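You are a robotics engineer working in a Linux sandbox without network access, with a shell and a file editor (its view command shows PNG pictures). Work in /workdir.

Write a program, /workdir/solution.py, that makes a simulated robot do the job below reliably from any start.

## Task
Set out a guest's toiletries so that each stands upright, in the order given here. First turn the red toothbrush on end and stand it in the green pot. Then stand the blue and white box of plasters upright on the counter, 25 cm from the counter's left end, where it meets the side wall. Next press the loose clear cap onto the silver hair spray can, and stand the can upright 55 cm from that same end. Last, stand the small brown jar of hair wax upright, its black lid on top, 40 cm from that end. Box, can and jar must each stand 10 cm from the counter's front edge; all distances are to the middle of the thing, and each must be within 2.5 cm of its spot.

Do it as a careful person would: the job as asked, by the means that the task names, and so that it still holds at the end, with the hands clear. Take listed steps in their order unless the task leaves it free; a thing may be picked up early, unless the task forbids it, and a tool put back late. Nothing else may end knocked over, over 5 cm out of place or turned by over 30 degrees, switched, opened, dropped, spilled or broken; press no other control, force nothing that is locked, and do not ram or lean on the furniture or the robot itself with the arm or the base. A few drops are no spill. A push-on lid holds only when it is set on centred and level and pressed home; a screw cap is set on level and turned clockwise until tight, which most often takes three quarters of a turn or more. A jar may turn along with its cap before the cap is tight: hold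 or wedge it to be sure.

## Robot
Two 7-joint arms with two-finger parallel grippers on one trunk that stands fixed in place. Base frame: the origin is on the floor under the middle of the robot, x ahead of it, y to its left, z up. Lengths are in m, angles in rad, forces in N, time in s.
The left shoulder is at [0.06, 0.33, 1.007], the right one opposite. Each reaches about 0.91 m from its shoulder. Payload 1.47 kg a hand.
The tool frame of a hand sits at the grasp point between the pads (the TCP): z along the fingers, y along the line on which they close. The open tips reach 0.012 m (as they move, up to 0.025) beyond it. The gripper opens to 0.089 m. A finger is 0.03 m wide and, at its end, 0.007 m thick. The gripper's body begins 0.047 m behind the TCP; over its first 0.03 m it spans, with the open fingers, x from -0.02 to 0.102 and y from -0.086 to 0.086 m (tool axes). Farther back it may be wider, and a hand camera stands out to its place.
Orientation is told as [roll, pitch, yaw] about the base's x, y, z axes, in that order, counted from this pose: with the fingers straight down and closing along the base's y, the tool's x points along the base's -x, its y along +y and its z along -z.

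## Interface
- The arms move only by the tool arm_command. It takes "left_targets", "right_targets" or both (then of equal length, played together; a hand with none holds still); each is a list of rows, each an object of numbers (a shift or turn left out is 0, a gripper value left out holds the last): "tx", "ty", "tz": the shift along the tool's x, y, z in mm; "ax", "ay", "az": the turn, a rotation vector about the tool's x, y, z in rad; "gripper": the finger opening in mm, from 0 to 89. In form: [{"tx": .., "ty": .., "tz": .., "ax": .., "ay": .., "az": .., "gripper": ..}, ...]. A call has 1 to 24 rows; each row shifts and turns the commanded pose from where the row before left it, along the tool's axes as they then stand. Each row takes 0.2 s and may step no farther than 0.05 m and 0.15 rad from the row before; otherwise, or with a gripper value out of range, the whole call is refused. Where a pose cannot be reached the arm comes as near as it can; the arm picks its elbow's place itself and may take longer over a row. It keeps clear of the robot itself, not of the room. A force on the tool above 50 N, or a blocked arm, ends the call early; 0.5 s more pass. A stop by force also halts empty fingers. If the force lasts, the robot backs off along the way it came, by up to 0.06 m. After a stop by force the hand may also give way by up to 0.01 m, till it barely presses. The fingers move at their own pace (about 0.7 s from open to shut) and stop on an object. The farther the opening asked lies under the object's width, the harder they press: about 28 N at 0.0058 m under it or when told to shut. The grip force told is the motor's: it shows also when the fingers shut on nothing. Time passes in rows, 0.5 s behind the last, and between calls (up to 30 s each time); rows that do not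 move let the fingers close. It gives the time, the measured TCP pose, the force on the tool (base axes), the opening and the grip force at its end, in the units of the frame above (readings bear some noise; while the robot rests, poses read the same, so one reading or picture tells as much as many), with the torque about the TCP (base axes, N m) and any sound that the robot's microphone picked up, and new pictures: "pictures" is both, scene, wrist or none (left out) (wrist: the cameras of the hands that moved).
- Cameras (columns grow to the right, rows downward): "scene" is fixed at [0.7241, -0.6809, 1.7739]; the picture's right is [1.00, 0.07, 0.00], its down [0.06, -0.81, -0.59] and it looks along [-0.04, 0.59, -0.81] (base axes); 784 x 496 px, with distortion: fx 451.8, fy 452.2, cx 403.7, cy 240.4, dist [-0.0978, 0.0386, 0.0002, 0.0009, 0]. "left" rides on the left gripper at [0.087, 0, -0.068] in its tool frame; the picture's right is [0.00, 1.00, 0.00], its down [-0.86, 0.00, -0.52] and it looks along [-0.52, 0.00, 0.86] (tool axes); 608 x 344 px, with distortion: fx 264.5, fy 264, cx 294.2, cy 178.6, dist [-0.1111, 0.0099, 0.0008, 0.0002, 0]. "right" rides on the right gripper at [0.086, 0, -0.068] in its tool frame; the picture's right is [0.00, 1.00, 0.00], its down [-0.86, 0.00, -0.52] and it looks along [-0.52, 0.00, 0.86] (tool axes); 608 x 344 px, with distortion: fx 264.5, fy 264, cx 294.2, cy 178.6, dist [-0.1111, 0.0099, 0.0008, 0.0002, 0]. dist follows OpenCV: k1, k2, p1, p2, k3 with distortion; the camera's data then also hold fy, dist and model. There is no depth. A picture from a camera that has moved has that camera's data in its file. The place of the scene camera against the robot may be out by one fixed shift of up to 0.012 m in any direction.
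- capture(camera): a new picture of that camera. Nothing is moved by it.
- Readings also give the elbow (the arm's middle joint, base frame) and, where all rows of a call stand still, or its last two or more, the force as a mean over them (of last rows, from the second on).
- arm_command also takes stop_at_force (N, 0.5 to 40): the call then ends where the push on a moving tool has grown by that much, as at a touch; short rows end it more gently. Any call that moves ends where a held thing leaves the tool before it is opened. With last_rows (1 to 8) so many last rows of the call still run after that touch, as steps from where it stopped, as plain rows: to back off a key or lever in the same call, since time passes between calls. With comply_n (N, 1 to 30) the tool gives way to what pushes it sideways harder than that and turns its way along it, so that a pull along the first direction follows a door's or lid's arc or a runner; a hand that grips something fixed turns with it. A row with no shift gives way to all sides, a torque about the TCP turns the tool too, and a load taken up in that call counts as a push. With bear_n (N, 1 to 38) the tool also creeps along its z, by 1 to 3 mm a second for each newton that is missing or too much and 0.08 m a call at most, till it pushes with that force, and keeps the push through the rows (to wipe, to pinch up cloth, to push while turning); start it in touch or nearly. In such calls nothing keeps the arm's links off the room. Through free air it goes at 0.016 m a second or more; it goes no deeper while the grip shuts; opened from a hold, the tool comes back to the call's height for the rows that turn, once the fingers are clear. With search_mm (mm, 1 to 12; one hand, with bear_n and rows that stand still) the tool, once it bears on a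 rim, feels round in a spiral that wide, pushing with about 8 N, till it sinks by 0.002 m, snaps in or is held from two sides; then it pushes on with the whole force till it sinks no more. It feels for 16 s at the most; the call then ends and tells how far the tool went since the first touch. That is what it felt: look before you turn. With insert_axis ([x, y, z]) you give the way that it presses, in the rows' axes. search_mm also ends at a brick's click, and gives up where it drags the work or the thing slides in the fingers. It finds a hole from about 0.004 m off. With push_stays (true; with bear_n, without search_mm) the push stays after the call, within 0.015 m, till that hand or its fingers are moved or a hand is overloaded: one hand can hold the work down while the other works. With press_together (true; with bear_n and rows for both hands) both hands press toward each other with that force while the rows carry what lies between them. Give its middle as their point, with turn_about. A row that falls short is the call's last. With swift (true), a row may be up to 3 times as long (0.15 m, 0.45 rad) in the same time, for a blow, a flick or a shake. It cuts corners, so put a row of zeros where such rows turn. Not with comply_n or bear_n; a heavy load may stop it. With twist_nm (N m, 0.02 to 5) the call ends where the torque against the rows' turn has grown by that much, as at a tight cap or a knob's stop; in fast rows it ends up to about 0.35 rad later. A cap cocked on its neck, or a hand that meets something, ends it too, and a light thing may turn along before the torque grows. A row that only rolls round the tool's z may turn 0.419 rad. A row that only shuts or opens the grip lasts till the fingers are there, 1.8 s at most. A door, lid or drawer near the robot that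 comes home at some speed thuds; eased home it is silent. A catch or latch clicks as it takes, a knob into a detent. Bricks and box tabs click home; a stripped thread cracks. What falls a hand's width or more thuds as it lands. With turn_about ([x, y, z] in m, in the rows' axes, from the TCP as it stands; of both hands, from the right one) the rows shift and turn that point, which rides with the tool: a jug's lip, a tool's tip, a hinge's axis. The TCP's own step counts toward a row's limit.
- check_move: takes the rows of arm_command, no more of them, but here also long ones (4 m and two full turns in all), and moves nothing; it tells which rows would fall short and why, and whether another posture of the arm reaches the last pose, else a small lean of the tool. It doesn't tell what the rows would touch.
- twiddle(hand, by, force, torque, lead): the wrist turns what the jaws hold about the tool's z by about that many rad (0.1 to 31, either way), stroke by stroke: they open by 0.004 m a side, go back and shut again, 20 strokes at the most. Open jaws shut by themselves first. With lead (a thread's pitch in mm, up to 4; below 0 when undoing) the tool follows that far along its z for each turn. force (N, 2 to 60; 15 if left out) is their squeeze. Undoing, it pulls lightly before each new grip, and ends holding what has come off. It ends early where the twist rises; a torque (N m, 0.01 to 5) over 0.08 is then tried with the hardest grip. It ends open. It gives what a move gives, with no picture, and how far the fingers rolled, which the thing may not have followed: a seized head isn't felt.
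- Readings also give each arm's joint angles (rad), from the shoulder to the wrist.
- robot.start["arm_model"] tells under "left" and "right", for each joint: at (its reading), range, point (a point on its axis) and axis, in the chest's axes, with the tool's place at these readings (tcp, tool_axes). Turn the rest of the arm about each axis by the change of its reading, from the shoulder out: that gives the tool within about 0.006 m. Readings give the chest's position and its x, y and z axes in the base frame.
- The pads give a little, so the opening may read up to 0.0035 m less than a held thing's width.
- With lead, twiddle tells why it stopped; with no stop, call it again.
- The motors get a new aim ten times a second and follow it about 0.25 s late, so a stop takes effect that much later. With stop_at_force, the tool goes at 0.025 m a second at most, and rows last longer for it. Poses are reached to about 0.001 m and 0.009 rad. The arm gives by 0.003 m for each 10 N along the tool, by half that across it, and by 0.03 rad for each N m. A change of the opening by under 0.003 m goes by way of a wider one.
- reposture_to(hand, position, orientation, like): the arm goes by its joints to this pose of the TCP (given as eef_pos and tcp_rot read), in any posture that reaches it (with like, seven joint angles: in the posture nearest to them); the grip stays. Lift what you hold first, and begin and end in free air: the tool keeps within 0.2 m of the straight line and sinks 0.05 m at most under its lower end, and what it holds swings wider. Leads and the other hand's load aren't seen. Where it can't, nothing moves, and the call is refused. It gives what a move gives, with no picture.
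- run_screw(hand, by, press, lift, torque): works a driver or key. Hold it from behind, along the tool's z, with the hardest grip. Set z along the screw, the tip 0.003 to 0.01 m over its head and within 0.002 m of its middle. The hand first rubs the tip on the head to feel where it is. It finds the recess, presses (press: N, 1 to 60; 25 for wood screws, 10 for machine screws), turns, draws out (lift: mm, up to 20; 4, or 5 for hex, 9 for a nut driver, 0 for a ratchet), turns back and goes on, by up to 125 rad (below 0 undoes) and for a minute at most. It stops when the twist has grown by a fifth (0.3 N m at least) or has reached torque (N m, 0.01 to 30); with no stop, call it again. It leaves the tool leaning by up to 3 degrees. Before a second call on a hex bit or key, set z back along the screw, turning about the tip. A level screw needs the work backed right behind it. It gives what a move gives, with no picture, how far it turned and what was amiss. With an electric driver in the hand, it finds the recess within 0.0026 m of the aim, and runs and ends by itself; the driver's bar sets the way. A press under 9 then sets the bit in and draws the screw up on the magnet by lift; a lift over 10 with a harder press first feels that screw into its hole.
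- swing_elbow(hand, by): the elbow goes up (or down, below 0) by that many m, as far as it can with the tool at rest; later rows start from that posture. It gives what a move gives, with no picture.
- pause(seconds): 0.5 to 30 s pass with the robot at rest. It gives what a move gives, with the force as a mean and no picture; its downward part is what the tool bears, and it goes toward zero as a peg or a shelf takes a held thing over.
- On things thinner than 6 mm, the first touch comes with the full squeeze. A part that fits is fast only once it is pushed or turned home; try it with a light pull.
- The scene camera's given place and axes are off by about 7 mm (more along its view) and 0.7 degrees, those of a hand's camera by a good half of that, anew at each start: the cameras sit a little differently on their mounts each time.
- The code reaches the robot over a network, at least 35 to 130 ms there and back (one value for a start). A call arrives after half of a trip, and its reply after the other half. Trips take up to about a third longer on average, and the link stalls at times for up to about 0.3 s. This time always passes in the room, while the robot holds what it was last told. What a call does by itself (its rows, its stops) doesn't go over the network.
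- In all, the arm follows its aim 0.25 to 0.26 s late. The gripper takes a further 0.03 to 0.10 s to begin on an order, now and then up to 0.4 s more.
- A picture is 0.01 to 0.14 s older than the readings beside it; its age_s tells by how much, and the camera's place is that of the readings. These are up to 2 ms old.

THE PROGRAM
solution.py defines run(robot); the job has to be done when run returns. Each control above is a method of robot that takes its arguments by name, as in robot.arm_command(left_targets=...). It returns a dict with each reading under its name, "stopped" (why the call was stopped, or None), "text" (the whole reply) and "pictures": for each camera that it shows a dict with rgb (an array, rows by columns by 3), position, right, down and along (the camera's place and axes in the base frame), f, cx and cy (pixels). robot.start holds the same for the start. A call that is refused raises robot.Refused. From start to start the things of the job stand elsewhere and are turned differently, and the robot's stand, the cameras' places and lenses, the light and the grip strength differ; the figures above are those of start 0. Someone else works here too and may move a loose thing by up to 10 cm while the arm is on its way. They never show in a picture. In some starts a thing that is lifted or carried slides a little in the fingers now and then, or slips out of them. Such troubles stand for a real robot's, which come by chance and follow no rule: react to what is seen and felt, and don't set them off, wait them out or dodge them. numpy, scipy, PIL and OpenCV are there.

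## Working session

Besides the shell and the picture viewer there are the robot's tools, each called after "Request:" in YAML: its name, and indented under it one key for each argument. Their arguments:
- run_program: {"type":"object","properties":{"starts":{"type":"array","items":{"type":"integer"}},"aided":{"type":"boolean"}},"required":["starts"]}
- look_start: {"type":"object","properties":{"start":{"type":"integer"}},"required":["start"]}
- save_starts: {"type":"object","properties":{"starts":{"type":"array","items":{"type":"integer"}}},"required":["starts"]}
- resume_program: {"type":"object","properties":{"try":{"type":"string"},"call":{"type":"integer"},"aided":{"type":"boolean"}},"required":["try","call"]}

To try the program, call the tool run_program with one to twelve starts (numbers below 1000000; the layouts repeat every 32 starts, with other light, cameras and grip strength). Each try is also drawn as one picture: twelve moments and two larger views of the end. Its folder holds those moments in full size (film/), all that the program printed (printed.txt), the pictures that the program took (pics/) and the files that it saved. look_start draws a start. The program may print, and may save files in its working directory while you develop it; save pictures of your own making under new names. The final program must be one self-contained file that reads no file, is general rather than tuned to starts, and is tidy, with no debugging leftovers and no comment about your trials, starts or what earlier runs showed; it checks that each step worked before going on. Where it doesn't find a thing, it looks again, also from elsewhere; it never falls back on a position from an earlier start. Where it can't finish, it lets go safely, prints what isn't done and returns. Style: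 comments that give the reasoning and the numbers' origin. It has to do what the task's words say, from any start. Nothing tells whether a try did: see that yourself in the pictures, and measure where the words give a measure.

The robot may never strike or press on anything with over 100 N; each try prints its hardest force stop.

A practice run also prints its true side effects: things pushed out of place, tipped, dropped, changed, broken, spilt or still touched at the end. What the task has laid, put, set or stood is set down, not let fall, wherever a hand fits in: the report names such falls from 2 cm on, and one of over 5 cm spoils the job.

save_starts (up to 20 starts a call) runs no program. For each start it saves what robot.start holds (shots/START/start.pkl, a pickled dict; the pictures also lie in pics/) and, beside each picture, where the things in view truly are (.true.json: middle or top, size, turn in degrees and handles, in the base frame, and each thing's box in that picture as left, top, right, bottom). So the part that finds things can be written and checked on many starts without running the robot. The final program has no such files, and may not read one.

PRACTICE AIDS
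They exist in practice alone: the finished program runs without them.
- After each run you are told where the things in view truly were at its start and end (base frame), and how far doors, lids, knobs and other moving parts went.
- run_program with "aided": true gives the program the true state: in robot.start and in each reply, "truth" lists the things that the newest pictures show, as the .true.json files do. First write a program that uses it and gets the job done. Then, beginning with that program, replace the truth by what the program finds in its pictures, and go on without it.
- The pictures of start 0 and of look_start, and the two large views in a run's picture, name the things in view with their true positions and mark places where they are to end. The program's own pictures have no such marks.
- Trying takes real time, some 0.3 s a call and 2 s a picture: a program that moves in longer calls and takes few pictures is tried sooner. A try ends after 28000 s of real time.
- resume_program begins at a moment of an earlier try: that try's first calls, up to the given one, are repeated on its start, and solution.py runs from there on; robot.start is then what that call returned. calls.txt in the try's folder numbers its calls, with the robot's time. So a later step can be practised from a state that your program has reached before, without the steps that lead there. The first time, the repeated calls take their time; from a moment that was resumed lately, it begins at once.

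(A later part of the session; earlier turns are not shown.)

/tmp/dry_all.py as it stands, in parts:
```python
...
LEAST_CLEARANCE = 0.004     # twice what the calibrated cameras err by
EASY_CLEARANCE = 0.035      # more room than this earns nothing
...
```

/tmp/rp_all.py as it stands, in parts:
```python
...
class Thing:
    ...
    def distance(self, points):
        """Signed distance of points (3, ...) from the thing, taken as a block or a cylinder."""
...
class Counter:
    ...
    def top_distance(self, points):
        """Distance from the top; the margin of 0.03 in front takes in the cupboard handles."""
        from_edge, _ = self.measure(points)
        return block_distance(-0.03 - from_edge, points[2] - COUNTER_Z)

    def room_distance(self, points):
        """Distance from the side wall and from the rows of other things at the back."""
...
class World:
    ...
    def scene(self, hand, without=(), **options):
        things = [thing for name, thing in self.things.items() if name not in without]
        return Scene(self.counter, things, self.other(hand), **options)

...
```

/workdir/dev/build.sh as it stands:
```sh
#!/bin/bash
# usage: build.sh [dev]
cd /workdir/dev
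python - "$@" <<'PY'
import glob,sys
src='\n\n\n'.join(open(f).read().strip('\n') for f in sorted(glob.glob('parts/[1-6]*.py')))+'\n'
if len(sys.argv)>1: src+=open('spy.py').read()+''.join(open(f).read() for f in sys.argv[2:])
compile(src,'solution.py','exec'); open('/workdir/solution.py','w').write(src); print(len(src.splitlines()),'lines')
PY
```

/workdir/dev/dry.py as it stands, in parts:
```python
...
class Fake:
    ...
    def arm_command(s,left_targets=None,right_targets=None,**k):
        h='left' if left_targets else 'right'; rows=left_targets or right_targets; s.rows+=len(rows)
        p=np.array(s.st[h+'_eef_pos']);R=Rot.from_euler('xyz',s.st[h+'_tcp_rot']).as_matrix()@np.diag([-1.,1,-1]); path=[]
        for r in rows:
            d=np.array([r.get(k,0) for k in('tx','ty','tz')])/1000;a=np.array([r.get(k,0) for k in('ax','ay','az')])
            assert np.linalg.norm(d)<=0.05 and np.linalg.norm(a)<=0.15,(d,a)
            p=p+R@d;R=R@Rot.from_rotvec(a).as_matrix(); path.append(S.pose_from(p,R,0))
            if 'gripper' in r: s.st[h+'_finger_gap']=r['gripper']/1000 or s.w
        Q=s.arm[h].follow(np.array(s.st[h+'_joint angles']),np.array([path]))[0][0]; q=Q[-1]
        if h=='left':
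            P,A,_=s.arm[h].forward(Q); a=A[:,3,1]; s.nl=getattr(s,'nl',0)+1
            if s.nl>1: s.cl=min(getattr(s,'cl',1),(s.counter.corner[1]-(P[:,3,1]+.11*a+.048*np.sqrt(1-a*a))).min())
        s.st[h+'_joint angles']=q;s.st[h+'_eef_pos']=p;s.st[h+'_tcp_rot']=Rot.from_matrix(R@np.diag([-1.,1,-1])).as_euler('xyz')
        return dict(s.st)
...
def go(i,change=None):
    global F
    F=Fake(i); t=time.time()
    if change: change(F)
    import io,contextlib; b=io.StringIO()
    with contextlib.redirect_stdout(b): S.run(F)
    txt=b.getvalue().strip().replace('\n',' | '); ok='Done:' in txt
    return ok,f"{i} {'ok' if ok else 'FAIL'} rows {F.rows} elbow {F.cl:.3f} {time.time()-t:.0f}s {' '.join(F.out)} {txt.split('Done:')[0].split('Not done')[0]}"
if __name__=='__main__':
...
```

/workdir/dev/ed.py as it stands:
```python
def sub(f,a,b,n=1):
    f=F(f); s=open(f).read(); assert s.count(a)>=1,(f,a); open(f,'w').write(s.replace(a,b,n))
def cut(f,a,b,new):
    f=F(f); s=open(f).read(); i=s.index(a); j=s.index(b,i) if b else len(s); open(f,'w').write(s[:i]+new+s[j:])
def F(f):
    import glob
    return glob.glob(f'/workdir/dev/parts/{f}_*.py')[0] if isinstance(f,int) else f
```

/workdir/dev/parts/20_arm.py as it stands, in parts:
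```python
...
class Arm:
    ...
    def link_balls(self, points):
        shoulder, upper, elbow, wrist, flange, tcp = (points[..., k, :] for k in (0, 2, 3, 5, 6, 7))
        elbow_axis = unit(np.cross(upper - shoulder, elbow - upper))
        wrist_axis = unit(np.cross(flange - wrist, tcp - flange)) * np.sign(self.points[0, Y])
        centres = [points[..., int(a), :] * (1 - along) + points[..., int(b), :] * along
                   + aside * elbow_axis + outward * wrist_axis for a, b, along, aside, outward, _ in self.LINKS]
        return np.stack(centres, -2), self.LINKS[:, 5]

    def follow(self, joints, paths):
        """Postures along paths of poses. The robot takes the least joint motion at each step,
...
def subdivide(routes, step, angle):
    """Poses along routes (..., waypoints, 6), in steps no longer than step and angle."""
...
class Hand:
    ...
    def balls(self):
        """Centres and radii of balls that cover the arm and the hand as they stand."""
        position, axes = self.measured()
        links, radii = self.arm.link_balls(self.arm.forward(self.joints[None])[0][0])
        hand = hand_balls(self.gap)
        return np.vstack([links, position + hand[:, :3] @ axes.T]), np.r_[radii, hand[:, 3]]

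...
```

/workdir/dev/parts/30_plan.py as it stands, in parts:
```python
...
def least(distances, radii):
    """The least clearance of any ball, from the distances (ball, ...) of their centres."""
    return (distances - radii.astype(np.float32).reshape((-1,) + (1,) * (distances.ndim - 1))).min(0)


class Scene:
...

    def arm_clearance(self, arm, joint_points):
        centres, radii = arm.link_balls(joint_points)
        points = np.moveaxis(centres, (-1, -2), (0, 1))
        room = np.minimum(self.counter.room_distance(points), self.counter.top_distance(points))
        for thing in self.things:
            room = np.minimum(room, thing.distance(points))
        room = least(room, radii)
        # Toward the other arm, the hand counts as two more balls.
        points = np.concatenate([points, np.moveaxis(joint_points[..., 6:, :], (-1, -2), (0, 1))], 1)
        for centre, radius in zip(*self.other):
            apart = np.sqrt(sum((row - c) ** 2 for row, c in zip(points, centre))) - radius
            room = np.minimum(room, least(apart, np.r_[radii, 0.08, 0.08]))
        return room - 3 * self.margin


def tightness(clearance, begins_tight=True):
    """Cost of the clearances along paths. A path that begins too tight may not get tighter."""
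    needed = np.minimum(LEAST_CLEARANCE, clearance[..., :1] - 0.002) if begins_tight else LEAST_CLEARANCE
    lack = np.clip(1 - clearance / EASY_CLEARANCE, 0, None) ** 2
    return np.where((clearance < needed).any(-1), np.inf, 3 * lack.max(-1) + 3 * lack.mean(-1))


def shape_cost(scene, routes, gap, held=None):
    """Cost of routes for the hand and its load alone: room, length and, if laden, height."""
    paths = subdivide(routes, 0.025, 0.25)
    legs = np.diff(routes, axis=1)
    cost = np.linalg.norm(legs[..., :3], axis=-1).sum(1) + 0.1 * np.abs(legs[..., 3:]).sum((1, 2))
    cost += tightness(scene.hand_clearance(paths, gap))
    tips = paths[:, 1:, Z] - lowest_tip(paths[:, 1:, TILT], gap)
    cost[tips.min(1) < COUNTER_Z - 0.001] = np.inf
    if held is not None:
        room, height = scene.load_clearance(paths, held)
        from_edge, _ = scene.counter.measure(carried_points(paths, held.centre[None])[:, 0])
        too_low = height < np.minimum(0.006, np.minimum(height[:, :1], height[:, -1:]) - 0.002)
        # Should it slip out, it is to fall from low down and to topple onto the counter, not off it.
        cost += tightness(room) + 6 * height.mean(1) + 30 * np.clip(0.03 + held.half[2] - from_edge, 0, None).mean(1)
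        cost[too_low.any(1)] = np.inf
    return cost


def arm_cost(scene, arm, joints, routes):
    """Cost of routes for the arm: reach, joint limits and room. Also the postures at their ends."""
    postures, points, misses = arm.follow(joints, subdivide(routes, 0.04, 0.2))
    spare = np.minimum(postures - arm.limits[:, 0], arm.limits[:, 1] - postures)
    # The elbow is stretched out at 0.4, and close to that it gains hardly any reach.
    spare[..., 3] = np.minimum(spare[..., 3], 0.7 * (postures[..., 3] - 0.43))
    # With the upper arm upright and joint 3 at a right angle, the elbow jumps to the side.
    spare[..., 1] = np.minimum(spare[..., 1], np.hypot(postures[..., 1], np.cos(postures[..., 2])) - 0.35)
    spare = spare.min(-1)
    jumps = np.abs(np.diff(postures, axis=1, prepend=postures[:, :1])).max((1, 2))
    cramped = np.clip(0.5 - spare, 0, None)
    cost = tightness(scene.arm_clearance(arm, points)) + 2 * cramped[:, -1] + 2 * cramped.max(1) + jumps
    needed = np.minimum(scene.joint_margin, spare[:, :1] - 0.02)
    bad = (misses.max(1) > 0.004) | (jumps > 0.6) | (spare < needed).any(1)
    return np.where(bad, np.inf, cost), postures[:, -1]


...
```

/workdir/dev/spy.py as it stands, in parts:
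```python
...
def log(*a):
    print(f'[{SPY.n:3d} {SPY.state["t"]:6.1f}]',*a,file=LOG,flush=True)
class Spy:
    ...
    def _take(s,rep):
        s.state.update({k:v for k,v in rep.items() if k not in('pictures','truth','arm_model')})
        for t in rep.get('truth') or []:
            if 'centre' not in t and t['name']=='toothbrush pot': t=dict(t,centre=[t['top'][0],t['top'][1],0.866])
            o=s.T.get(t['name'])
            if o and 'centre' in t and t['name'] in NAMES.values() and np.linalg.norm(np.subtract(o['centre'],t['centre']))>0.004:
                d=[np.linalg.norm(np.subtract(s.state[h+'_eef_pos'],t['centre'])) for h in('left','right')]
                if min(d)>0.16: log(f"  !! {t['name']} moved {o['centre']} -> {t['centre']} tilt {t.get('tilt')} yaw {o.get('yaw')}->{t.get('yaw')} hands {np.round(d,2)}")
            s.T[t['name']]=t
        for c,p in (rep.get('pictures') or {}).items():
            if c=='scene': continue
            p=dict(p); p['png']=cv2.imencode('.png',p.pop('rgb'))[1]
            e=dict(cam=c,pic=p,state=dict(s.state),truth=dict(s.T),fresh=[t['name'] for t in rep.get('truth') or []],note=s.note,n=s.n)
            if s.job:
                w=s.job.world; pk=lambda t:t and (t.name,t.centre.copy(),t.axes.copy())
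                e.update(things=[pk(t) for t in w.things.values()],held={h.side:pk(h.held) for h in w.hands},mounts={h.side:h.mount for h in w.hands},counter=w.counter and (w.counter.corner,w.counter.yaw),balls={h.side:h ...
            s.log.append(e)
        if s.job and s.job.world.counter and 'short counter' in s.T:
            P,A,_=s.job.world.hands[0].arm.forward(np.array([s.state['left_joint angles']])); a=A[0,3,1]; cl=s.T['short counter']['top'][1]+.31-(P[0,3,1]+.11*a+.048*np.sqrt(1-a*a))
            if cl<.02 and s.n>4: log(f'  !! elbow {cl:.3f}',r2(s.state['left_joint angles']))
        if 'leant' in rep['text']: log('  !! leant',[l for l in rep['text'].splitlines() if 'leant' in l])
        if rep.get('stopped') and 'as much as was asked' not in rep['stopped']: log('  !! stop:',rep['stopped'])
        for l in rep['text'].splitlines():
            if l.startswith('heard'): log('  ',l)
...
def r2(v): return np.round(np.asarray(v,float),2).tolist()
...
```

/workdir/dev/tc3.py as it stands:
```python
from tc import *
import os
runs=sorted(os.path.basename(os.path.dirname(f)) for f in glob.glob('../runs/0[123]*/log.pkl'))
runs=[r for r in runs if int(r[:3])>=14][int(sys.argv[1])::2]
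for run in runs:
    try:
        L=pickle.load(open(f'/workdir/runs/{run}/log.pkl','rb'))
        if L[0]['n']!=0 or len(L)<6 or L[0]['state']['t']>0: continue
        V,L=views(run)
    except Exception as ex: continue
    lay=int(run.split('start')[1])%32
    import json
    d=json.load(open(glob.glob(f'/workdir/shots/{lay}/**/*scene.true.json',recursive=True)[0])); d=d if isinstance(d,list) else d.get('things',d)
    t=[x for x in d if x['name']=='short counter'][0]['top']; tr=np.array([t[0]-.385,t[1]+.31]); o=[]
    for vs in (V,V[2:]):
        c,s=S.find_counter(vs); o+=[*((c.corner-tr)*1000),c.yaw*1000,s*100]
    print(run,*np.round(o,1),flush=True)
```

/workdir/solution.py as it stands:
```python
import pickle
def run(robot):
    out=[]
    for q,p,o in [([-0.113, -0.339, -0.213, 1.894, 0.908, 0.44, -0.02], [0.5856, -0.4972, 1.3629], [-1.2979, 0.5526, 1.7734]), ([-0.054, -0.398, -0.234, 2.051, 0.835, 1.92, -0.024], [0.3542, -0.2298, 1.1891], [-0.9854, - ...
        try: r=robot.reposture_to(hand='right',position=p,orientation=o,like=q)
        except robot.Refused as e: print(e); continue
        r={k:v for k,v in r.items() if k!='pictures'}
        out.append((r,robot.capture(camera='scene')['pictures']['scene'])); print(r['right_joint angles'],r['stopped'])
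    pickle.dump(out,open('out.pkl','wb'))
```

View /tmp/v.png

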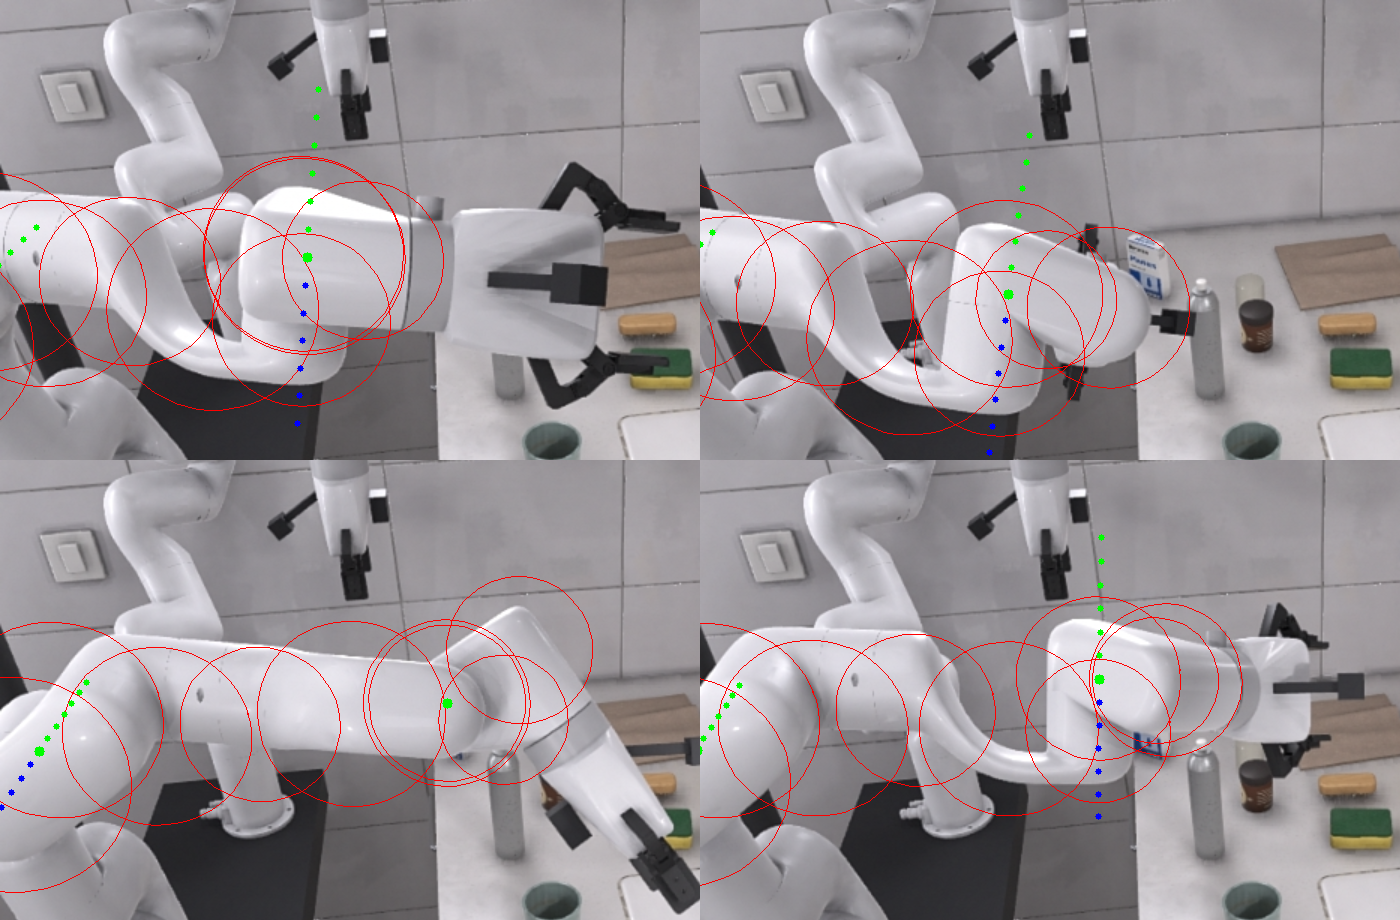

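```bash
cd /workdir/dev; export OMP_NUM_THREADS=1 OPENBLAS_NUM_THREADS=1; python3 - <<'E'
from ed import *
sub('dry.py',"""            if s.nl>1: s.cl=""","""            b=A[:,5,1]
            if s.nl>1: s.cw=min(getattr(s,'cw',1),(s.counter.corner[1]-(P[:,5,1]+np.maximum(.083*b,-.048*b)+.0375*np.sqrt(1-b*b))).min())
            if s.nl>1: s.cl=""")
sub('dry.py',"elbow {F.cl:.3f}","elbow {F.cl:.3f} wrist {F.cw:.3f}")
sub('spy.py',"""            if cl<.02 and s.n>4: log(f'  !! elbow {cl:.3f}',r2(s.state['left_joint angles']))""","""            if cl<.02 and s.n>4: log(f'  !! elbow {cl:.3f}',r2(s.state['left_joint angles']))
            b=A[0,5,1]; cl=s.T['short counter']['top'][1]+.31-(P[0,5,1]+max(.083*b,-.048*b)+.0375*np.sqrt(1-b*b))
            if cl<.015 and s.n>4: log(f'  !! wrist {cl:.3f}',r2(s.state['left_joint angles']))""")
E
(python3 dry.py $(seq 0 2 31) > /tmp/d0.txt 2>&1 & python3 dry.py $(seq 1 2 31) > /tmp/d1.txt 2>&1; wait); sort -n /tmp/d0.txt /tmp/d1.txt | sed 's/r:brush\[[^]]*\]//; s/l:jar\[[^]]*\]//' | cut -c1-220
```

```text
0 ok rows 523 elbow 0.028 wrist 0.041 39s tuck  l:box[8.73, -0.52, -0.16] l:cap[7.85, 0.42, 0.0]  
1 ok rows 550 elbow 0.036 wrist 0.064 28s  l:box[8.73, 0.35, -0.16] l:cap[5.24, 0.0, 0.0]  
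2 ok rows 599 elbow 0.063 wrist 0.065 22s tuck tuck  l:box[8.73, 0.17, 0.0] l:cap[5.24, 0.0, 0.0]  
3 ok rows 585 elbow 0.056 wrist 0.041 27s  l:box[5.59, -0.17, 0.16] l:cap[5.24, 0.0, 0.0]  
4 ok rows 601 elbow 0.094 wrist 0.125 21s tuck  tuck l:box[8.73, 0.0, 0.0] l:cap[5.24, 0.0, 0.0]  
5 ok rows 583 elbow 0.113 wrist 0.083 23s  l:box[8.73, 0.0, 0.0] l:cap[5.24, 0.0, 0.0]  
6 ok rows 576 elbow 0.087 wrist 0.123 18s  tuck l:box[8.73, 0.0, 0.0] l:cap[5.24, 0.0, 0.0]  
7 ok rows 538 elbow 0.033 wrist 0.036 34s tuck tuck  l:box[8.73, -0.35, -0.16] l:cap[5.24, 0.0, 0.0]  tuck 
8 ok rows 548 elbow 0.033 wrist 0.010 36s tuck  tuck l:box[2.44, -0.17, -0.09] l:cap[1.83, 0.21, 0.0]  
9 ok rows 522 elbow 0.032 wrist 0.059 39s tuck  l:box[8.73, 0.17, -0.16] l:cap[7.85, 0.42, 0.0]  
10 ok rows 559 elbow 0.087 wrist 0.102 22s tuck  tuck l:box[8.73, 0.0, 0.0] l:cap[3.93, 0.21, 0.0]  tuck 
11 ok rows 560 elbow 0.113 wrist 0.121 17s tuck  l:box[8.73, -0.17, 0.0] l:cap[8.12, 0.21, 0.0] tuck  
12 ok rows 561 elbow 0.078 wrist 0.103 13s tuck  l:box[8.73, 0.0, 0.0] l:cap[5.24, 0.0, 0.0]  tuck 
13 ok rows 621 elbow 0.068 wrist 0.066 15s  l:box[8.73, 0.0, 0.0] l:cap[5.24, 0.0, 0.0]  
14 ok rows 536 elbow 0.068 wrist 0.064 13s  l:box[8.73, 0.0, 0.0] l:cap[5.24, 0.0, 0.0]  
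15 ok rows 551 elbow 0.072 wrist 0.059 14s  l:box[8.73, -0.52, 0.0] l:cap[5.24, 0.0, 0.0]  
16 ok rows 534 elbow 0.042 wrist 0.064 12s  tuck l:box[8.73, 0.35, 0.0] l:cap[5.24, 0.0, 0.0]  
17 ok rows 529 elbow 0.062 wrist 0.061 22s  l:box[8.73, 0.35, -0.09] l:cap[5.24, 0.21, 0.0] tuck  
18 ok rows 505 elbow 0.109 wrist 0.109 16s tuck  l:box[8.73, 0.0, 0.0] l:cap[8.12, 0.21, 0.0]  
19 ok rows 614 elbow 0.108 wrist 0.056 12s  l:box[5.59, -0.35, 0.0] l:cap[5.24, 0.0, 0.0]  
20 ok rows 513 elbow 0.065 wrist 0.063 16s tuck tuck  l:box[8.73, 0.0, 0.0] l:cap[7.07, 0.0, 0.0]  
21 ok rows 611 elbow 0.112 wrist 0.122 16s tuck  tuck l:box[8.73, 0.0, 0.0] l:cap[5.24, 0.0, 0.0]  
22 ok rows 616 elbow 0.035 wrist 0.055 14s tuck  l:box[8.73, 0.0, 0.0] l:cap[5.24, 0.0, 0.0]  tuck 
23 ok rows 628 elbow 0.048 wrist 0.039 23s  tuck tuck l:box[-0.7, -0.35, 0.16] l:cap[0.79, 0.0, 0.0]  
24 ok rows 554 elbow 0.041 wrist 0.026 16s tuck  tuck l:box[5.59, -0.35, 0.16] l:cap[5.24, 0.0, 0.0]  
25 ok rows 539 elbow 0.040 wrist 0.063 24s  tuck tuck l:box[8.73, 0.0, 0.0] l:cap[8.12, 0.21, 0.0]  
26 ok rows 528 elbow 0.031 wrist 0.066 22s tuck  l:box[8.73, 0.35, 0.0] l:cap[5.76, 0.21, 0.0]  
27 ok rows 636 elbow 0.038 wrist 0.029 25s tuck  l:box[8.73, -0.35, -0.16] l:cap[3.93, 0.0, 0.0]  
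28 ok rows 527 elbow 0.038 wrist 0.069 16s tuck  tuck l:box[5.59, 0.17, 0.0] l:cap[8.12, 0.21, 0.0]  
29 ok rows 532 elbow 0.046 wrist 0.026 27s  tuck l:box[5.59, -0.35, 0.16] l:cap[3.93, 0.21, 0.0]  tuck 
30 ok rows 632 elbow 0.056 wrist 0.066 14s  tuck l:box[8.73, 0.0, 0.0] l:cap[5.24, 0.0, 0.0]  tuck 
31 ok rows 613 elbow 0.081 wrist 0.063 11s tuck  tuck l:box[8.73, 0.35, 0.0] l:cap[5.24, 0.0, 0.0]  tuck 
```

```bash
cd /workdir/dev; export OMP_NUM_THREADS=1 OPENBLAS_NUM_THREADS=1; cat > t8.py <<'E'
import dry,sys,numpy as np
from dry import *
ac=Fake.arm_command
def f(s,left_targets=None,right_targets=None,**k):
    if hasattr(s,'cw'): s.cw=1
    r=ac(s,left_targets,right_targets,**k)
    if left_targets and getattr(s,'cw',1)<0.04: print(s.nl,round(s.cw,3),r2(s.st['left_eef_pos']),r2(s.st['left_joint angles']),s.out[-1:])
    return r
Fake.arm_command=f
for i in map(int,sys.argv[1:]): print(dry.go(i)[1])
E
sed -i 's/for vs in (V,V\[2:\]):/for vs in (V,V[:2]):/' tc3.py
(python3 t8.py 8 > /tmp/t8.txt; python3 tc3.py 0 > /tmp/c0.txt) &  python3 tc3.py 1 > /tmp/c1.txt; wait; cat /tmp/t8.txt; cat /tmp/c0.txt /tmp/c1.txt | python3 -c "
import sys,numpy as np
R=[l.split() for l in sys.stdin]; a=np.array([r[1:] for r in R],float); np.set_printoptions(suppress=True,linewidth=200); print(len(a)); print(a.mean(0).round(1),a.std(0).round(1),a.min(0),a.max(0),sep='\n')
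for r,x in zip(R,a):
    if np.abs(x[[0,1]]).max()>5 or np.abs(x[[2]]).max()>8 or np.abs(x[[4,5]]).max()>12: print(*r)"
```

```text
8 ok rows 548 elbow 0.033 wrist 0.086 24s tuck r:brush[0.42, 0.0, 0.0] tuck l:box[2.44, -0.17, -0.09] l:cap[1.83, 0.21, 0.0] l:jar[-1.31, 0.0, 0.0] 6 0.01 [0.35, 0.27, 1.21] [-0.24, -0.63, -0.01, 1.98, 0.51, 1.75, 1.69] ['r:brush[0.42, 0.0, 0.0]'] | 7 0.01 [0.35, 0.27, 1.21] [-0.24, -0.63, -0.01, 1.98, 0.51, 1.75, 1.69] ['tuck'] | 8 0.024 [0.54, 0.3, 1.08] [-0.45, -0.18, 0.44, 1.96, 0.13, 1.16, 2.39] ['tuck'] | 
86
[ 1.1  1.2 -0.8 28.1 -1.   1.9 -2.5 22.4]
[2.1 2.2 2.4 4.9 2.8 2.8 5.3 5.2]
[ -3.3  -7.   -9.   13.8 -11.7  -8.  -18.    9.4]
[ 6.8  5.   6.  36.1  6.6  8.   5.  32.7]
028_start100 -0.5 -7.0 3.0 29.4 1.5 -3.0 -6.0 22.0
028_start107 0.0 -7.0 0.0 28.6 -0.4 -8.0 -1.0 20.9
033_start121 6.8 5.0 -9.0 35.0 -1.1 3.0 2.0 27.3
```

```bash
cd /workdir/dev; export OMP_NUM_THREADS=1 OPENBLAS_NUM_THREADS=1; python3 - <<'E'
from ed import *
sub(30,'''    def arm_clearance(self, arm, joint_points):
        centres''','''    def arm_clearance(self, arm, joint_points):
        """The elbow's clearance and that of the rest: the one has to stay near the wall, the other need not."""
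        centres''')
sub(30,'''        room = least(room, radii)
        # Toward''','''        elbow, room = least(room[:2], radii[:2]), least(room[2:], radii[2:])
        # Toward''')
sub(30,'''        return room - 3 * self.margin
''','''        return np.array([elbow, room]) - 3 * self.margin
''')
sub(30,'''tightness(scene.arm_clearance(arm, points)) + 2''','''tightness(scene.arm_clearance(arm, points)).sum(0) + 2''')
E
grep -n "arm_clearance" parts/*.py | cut -c1-150
(python3 dry.py $(seq 0 2 31) > /tmp/d0.txt 2>&1 & python3 dry.py $(seq 1 2 31) > /tmp/d1.txt 2>&1; wait); sort -n /tmp/d0.txt /tmp/d1.txt | sed 's/r:brush\[[^]]*\]//; s/l:jar\[[^]]*\]//; s/l:cap\[[^]]*\]//; s/tuck//g; s/  */ /g' | cut -c1-200
```

```text
parts/30_plan.py:62:    def arm_clearance(self, arm, joint_points):
parts/30_plan.py:114:    cost = tightness(scene.arm_clearance(arm, points)).sum(0) + 2 * cramped[:, -1] + 2 * cramped.max(1) + jumps
0 ok rows 523 elbow 0.028 wrist 0.041 37s l:box[8.73, -0.52, -0.16] 
1 ok rows 550 elbow 0.036 wrist 0.064 25s l:box[8.73, 0.35, -0.16] 
2 ok rows 599 elbow 0.063 wrist 0.065 14s l:box[8.73, 0.17, 0.0] 
3 ok rows 585 elbow 0.056 wrist 0.041 22s l:box[5.59, -0.17, 0.16] 
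4 ok rows 601 elbow 0.094 wrist 0.125 12s l:box[8.73, 0.0, 0.0] 
5 ok rows 583 elbow 0.113 wrist 0.083 13s l:box[8.73, 0.0, 0.0] 
6 ok rows 576 elbow 0.087 wrist 0.123 11s l:box[8.73, 0.0, 0.0] 
7 ok rows 538 elbow 0.033 wrist 0.036 24s l:box[8.73, -0.35, -0.16] 
8 ok rows 550 elbow 0.032 wrist 0.010 24s l:box[2.44, -0.17, -0.16] 
9 ok rows 522 elbow 0.032 wrist 0.059 35s l:box[8.73, 0.17, -0.16] 
10 ok rows 559 elbow 0.087 wrist 0.102 23s l:box[8.73, 0.0, 0.0] 
11 ok rows 560 elbow 0.113 wrist 0.121 19s l:box[8.73, -0.17, 0.0] 
12 ok rows 561 elbow 0.078 wrist 0.103 15s l:box[8.73, 0.0, 0.0] 
13 ok rows 621 elbow 0.068 wrist 0.066 15s l:box[8.73, 0.0, 0.0] 
14 ok rows 536 elbow 0.068 wrist 0.064 15s l:box[8.73, 0.0, 0.0] 
15 ok rows 551 elbow 0.072 wrist 0.059 18s l:box[8.73, -0.52, 0.0] 
16 ok rows 534 elbow 0.042 wrist 0.064 14s l:box[8.73, 0.35, 0.0] 
17 ok rows 529 elbow 0.062 wrist 0.061 33s l:box[8.73, 0.35, -0.09] 
18 ok rows 505 elbow 0.109 wrist 0.109 21s l:box[8.73, 0.0, 0.0] 
19 ok rows 614 elbow 0.108 wrist 0.056 17s l:box[5.59, -0.35, 0.0] 
20 ok rows 513 elbow 0.065 wrist 0.063 22s l:box[8.73, 0.0, 0.0] 
21 ok rows 611 elbow 0.112 wrist 0.122 20s l:box[8.73, 0.0, 0.0] 
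22 ok rows 616 elbow 0.035 wrist 0.055 19s l:box[8.73, 0.0, 0.0] 
23 ok rows 628 elbow 0.048 wrist 0.039 28s l:box[-0.7, -0.35, 0.16] 
24 ok rows 554 elbow 0.041 wrist 0.026 20s l:box[5.59, -0.35, 0.16] 
25 ok rows 539 elbow 0.040 wrist 0.063 30s l:box[8.73, 0.0, 0.0] 
26 ok rows 528 elbow 0.031 wrist 0.066 26s l:box[8.73, 0.35, 0.0] 
27 ok rows 636 elbow 0.038 wrist 0.029 21s l:box[8.73, -0.35, -0.16] 
28 ok rows 527 elbow 0.038 wrist 0.069 20s l:box[5.59, 0.17, 0.0] 
29 ok rows 532 elbow 0.046 wrist 0.026 21s l:box[5.59, -0.35, 0.16] 
30 ok rows 632 elbow 0.056 wrist 0.066 14s l:box[8.73, 0.0, 0.0] 
31 ok rows 613 elbow 0.081 wrist 0.063 14s l:box[8.73, 0.35, 0.0] 
```

```bash
cd /workdir/dev; export OMP_NUM_THREADS=1 OPENBLAS_NUM_THREADS=1; cat > t8b.py <<'E'
import dry,sys,numpy as np
from dry import *
pt=S.plan_travel; N=[0]
def f(scene,hand,goals,cost,gap,tails=None):
    ways=pt(scene,hand,goals,cost,gap,tails)
    if hand.side=='left' and tails is None:
        N[0]+=1
        if N[0]<=3:
            print('from',r2(hand.pose),r2(hand.joints),len(ways),file=sys.stderr)
            for w in ways[:4]:
                path=S.subdivide(w[2][None],.04,.2); post,pts,_=hand.arm.follow(hand.joints,path); c=scene.arm_clearance(hand.arm,pts)
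                print('  ',round(w[0],2),r2(w[2][-1]),r2(w[3]),np.round(c[:,0,0],3),np.round(c.min(-1)[:,0],3),file=sys.stderr)
    return ways
S.plan_travel=f
print(dry.go(8)[1])
E
python3 t8b.py
```

```text
8 ok rows 550 elbow 0.032 wrist 0.010 21s tuck r:brush[0.42, 0.0, 0.0] tuck l:box[2.44, -0.17, -0.16] l:cap[1.83, 0.21, 0.0] l:jar[-1.31, 0.0, 0.0] from [0.39, 0.25, 1.17, 3.14, -0.0, 0.0] [-0.78, -0.59, 0.64, 1.85, 0.35, 1.77, 2.98] 78
   1.83 [0.48, 0.04, 1.16, 0.0, 0.5, 0.0] [-0.21, -0.28, 0.8, 1.84, -0.09, 1.08, 0.65] [0.13  0.132] [0.06  0.132]
   1.83 [0.48, 0.04, 1.16, 0.0, 0.5, 0.0] [-0.21, -0.28, 0.8, 1.84, -0.09, 1.08, 0.65] [0.13  0.132] [0.06  0.132]
   2.52 [0.48, 0.04, 1.16, -0.4, 0.5, 0.0] [-0.04, -0.31, 0.58, 1.93, 0.11, 0.97, 0.12] [0.13  0.132] [0.051 0.132]
   2.52 [0.48, 0.04, 1.16, -0.4, 0.5, 0.0] [-0.04, -0.31, 0.58, 1.93, 0.11, 0.97, 0.12] [0.13  0.132] [0.051 0.132]
from [0.48, 0.04, 1.16, 0.0, 0.5, 0.0] [0.13, -0.21, 0.53, 1.84, -0.22, 1.1, 0.74] 50
   1.23 [0.48, 0.26, 1.16, 0.4, 0.5, 0.0] [-0.02, -0.49, 0.25, 2.1, -0.19, 1.12, 0.68] [0.047 0.163] [0.029 0.113]
   1.23 [0.48, 0.26, 1.16, 0.4, 0.5, 0.0] [-0.02, -0.49, 0.25, 2.1, -0.19, 1.12, 0.68] [0.047 0.163] [0.029 0.113]
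   2.23 [0.48, 0.26, 1.21, 0.4, 0.5, 0.0] [-0.02, -0.45, 0.25, 1.92, -0.19, 1.25, 0.65] [0.047 0.163] [0.029 0.114]
   2.23 [0.48, 0.26, 1.21, 0.4, 0.5, 0.0] [-0.02, -0.45, 0.25, 1.92, -0.19, 1.25, 0.65] [0.047 0.163] [0.029 0.114]
from [0.48, 0.26, 1.16, 0.4, 0.5, 0.0] [-0.02, -0.49, 0.25, 2.1, -0.19, 1.12, 0.68] 18
   0.95 [0.35, 0.22, 1.21, 1.86, -0.48, 0.0] [-0.27, -0.66, 0.15, 2.0, 0.57, 1.69, 1.81] [0.029 0.113] [0.029 0.059]
   0.95 [0.35, 0.22, 1.21, 1.86, -0.48, 0.0] [-0.27, -0.66, 0.15, 2.0, 0.57, 1.69, 1.81] [0.029 0.113] [0.029 0.059]
   1.11 [0.35, 0.22, 1.26, 1.86, -0.41, 0.0] [-0.28, -0.56, 0.17, 1.75, 0.52, 1.84, 1.89] [0.029 0.113] [0.029 0.064]
   1.11 [0.35, 0.22, 1.26, 1.86, -0.41, 0.0] [-0.28, -0.56, 0.17, 1.75, 0.52, 1.84, 1.89] [0.029 0.113] [0.029 0.064]
```

```bash
cd /workdir/dev; export OMP_NUM_THREADS=1 OPENBLAS_NUM_THREADS=1; sed -i 's/if N\[0\]<=3:/if 3<N[0]<=5:/; s/ways\[:4\]/ways[:8:2]/' t8b.py; python3 t8b.py
```

```text
8 ok rows 550 elbow 0.032 wrist 0.010 20s tuck r:brush[0.42, 0.0, 0.0] tuck l:box[2.44, -0.17, -0.16] l:cap[1.83, 0.21, 0.0] l:jar[-1.31, 0.0, 0.0] from [0.35, 0.22, 1.21, 1.86, -0.48, 0.0] [-0.27, -0.66, 0.15, 2.01, 0.57, 1.69, 1.82] 4
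   3.69 [0.36, -0.1, 1.12, 2.09, -0.53, 0.0] [-0.4, -0.63, 1.03, 2.03, 0.85, 1.05, 2.48] [0.058 0.059] [0.058 0.028]
   5.42 [0.45, -0.06, 1.12, 1.83, -0.53, 0.0] [-0.27, -0.16, 0.88, 1.89, 0.54, 0.98, 2.25] [0.058 0.059] [0.058 0.016]
from [0.36, -0.1, 1.12, 2.09, -0.53, 0.0] [-0.4, -0.63, 1.03, 2.03, 0.85, 1.05, 2.48] 12
   8.68 [0.35, 0.27, 1.21, 1.84, -0.51, 0.0] [-0.24, -0.63, -0.01, 1.98, 0.51, 1.75, 1.69] [ 0.125 -0.017] [ 0.044 -0.017]
   8.81 [0.3, 0.22, 1.21, 1.94, -0.49, 0.0] [-0.17, -0.84, 0.07, 2.11, 0.53, 1.72, 1.94] [ 0.125 -0.017] [ 0.049 -0.017]
   8.94 [0.3, 0.22, 1.26, 1.94, -0.43, 0.0] [-0.19, -0.72, 0.09, 1.85, 0.5, 1.85, 2.0] [ 0.125 -0.017] [ 0.047 -0.017]
   9.02 [0.3, 0.28, 1.21, 1.91, -0.52, 0.0] [-0.17, -0.81, -0.08, 2.09, 0.47, 1.78, 1.8] [ 0.125 -0.017] [ 0.04  -0.017]
```

```bash
cd /workdir/dev; export OMP_NUM_THREADS=1 OPENBLAS_NUM_THREADS=1; python3 - <<'E'
from ed import *
cut(30,'    def arm_clearance(','def shape_cost','''    def arm_clearances(self, arm, joint_points):
        """Those of the elbow, of the other links, and of the whole from the other arm. They are
        kept apart so that being tight in one respect is no excuse for the others."""
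        centres, radii = arm.link_balls(joint_points)
        points = np.moveaxis(centres, (-1, -2), (0, 1))
        room = np.minimum(self.counter.room_distance(points), self.counter.top_distance(points))
        for thing in self.things:
            room = np.minimum(room, thing.distance(points))
        # Toward the other arm, the hand counts as two more balls.
        points = np.concatenate([points, np.moveaxis(joint_points[..., 6:, :], (-1, -2), (0, 1))], 1)
        apart = np.inf
        for centre, radius in zip(*self.other):
            apart = np.minimum(apart, np.sqrt(sum((row - c) ** 2 for row, c in zip(points, centre))) - radius)
        return np.array([least(room[:2], radii[:2]), least(room[2:], radii[2:]),
                         least(apart, np.r_[radii, 0.08, 0.08])]) - 3 * self.margin


def tightness(clearance, begins_tight=True):
    """Cost of the clearances along paths. A path that begins too tight may not lose room again."""
    so_far = np.maximum.accumulate(clearance, axis=-1)
    needed = np.minimum(LEAST_CLEARANCE, so_far - 0.002) if begins_tight else LEAST_CLEARANCE
    lack = np.clip(1 - clearance / EASY_CLEARANCE, 0, None) ** 2
    return np.where((clearance < needed).any(-1), np.inf, 3 * lack.max(-1) + 3 * lack.mean(-1))


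''')
sub(30,'scene.arm_clearance(arm, points)).sum(0)','scene.arm_clearances(arm, points)).sum(0)')
E
(python3 dry.py $(seq 0 2 31) > /tmp/d0.txt 2>&1 & python3 dry.py $(seq 1 2 31) > /tmp/d1.txt 2>&1; wait); sort -n /tmp/d0.txt /tmp/d1.txt | sed 's/r:brush\[[^]]*\]//; s/l:jar\[[^]]*\]//; s/l:cap\[[^]]*\]//; s/tuck//g; s/  */ /g' | cut -c1-200; cat dry_move.py
```

```text
0 ok rows 523 elbow 0.028 wrist 0.041 34s l:box[8.73, -0.52, -0.16] 
1 ok rows 550 elbow 0.036 wrist 0.064 28s l:box[8.73, 0.35, -0.16] 
2 ok rows 599 elbow 0.063 wrist 0.065 17s l:box[8.73, 0.17, 0.0] 
3 ok rows 585 elbow 0.056 wrist 0.041 24s l:box[5.59, -0.17, 0.16] 
4 ok rows 601 elbow 0.094 wrist 0.125 14s l:box[8.73, 0.0, 0.0] 
5 ok rows 583 elbow 0.113 wrist 0.083 16s l:box[8.73, 0.0, 0.0] 
6 ok rows 576 elbow 0.087 wrist 0.123 11s l:box[8.73, 0.0, 0.0] 
7 ok rows 538 elbow 0.033 wrist 0.036 21s l:box[8.73, -0.35, -0.16] 
8 ok rows 552 elbow 0.038 wrist 0.065 20s l:box[2.44, -0.35, -0.09] 
9 ok rows 522 elbow 0.032 wrist 0.059 26s l:box[8.73, 0.17, -0.16] 
10 ok rows 559 elbow 0.087 wrist 0.102 19s l:box[8.73, 0.0, 0.0] 
11 ok rows 560 elbow 0.113 wrist 0.121 16s l:box[8.73, -0.17, 0.0] 
12 ok rows 561 elbow 0.078 wrist 0.103 12s l:box[8.73, 0.0, 0.0] 
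13 ok rows 621 elbow 0.068 wrist 0.066 15s l:box[8.73, 0.0, 0.0] 
14 ok rows 536 elbow 0.068 wrist 0.064 15s l:box[8.73, 0.0, 0.0] 
15 ok rows 551 elbow 0.072 wrist 0.059 16s l:box[8.73, -0.52, 0.0] 
16 ok rows 534 elbow 0.042 wrist 0.064 14s l:box[8.73, 0.35, 0.0] 
17 ok rows 529 elbow 0.062 wrist 0.061 21s l:box[8.73, 0.35, -0.09] 
18 ok rows 505 elbow 0.109 wrist 0.109 18s l:box[8.73, 0.0, 0.0] 
19 ok rows 614 elbow 0.108 wrist 0.056 11s l:box[5.59, -0.35, 0.0] 
20 ok rows 513 elbow 0.065 wrist 0.063 16s l:box[8.73, 0.0, 0.0] 
21 ok rows 611 elbow 0.112 wrist 0.122 12s l:box[8.73, 0.0, 0.0] 
22 ok rows 616 elbow 0.035 wrist 0.055 11s l:box[8.73, 0.0, 0.0] 
23 ok rows 628 elbow 0.048 wrist 0.039 20s l:box[-0.7, -0.35, 0.16] 
24 ok rows 554 elbow 0.041 wrist 0.026 13s l:box[5.59, -0.35, 0.16] 
25 ok rows 539 elbow 0.040 wrist 0.063 23s l:box[8.73, 0.0, 0.0] 
26 ok rows 528 elbow 0.031 wrist 0.066 18s l:box[8.73, 0.35, 0.0] 
27 ok rows 636 elbow 0.038 wrist 0.029 17s l:box[8.73, -0.35, -0.16] 
28 ok rows 527 elbow 0.038 wrist 0.069 13s l:box[5.59, 0.17, 0.0] 
29 ok rows 532 elbow 0.046 wrist 0.026 18s l:box[5.59, -0.35, 0.16] 
30 ok rows 632 elbow 0.056 wrist 0.066 12s l:box[8.73, 0.0, 0.0] 
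31 ok rows 613 elbow 0.081 wrist 0.063 11s l:box[8.73, 0.35, 0.0] 
import dry,sys; from dry import *
name=sys.argv[1]
def mover(seed):
    def change(F):
        r=np.random.default_rng(seed); t=F.things[name]
        for _ in range(200):
            a=r.uniform(0,6.3); d=r.uniform(.05,.1)*np.array([np.cos(a),np.sin(a),0]); n=S.Thing(name,t.centre+d,S.turn(2,r.uniform(-.4,.4))@t.axes); B=n.balls()
            e,w=F.counter.measure(B[:,:3].T); ec,_=F.counter.measure(n.centre)
            if ec>.03 and e.max()<.31 and w.min()>.01 and all((o.distance(B[:,:3].T)-B[:,3]).min()>.004 for k,o in F.things.items() if k!=name): break
        F.things[name]=n; F.out.append(f'@{r2(n.centre[:2])} near '+min((f"{(o.distance(B[:,:3].T)-B[:,3]).min():.3f} {k}" for k,o in F.things.items() if k!=name)))
    return change
if name=='brush':
    sl=S.Job.steps_left; S.Job.steps_left=lambda j:[s for s in sl(j) if 'tooth' in s[0]]; S.Job.last_look=lambda j:None
for k in map(int,sys.argv[2:]): print(k,go(k%32,mover(k))[1][:330],flush=True)
```

```bash
cd /workdir/dev; export OMP_NUM_THREADS=1 OPENBLAS_NUM_THREADS=1; cp -r parts parts_036; ./build.sh dev; nohup sh -c 'python3 dry_move.py box $(seq 200 263) > /tmp/mb.txt 2>&1; python3 dry_move.py brush $(seq 300 347) > /tmp/mbr.txt 2>&1' >/dev/null 2>&1 &
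sleep 1; wc -l ../solution.py
```

```text
2015 lines
2015 ../solution.py
```

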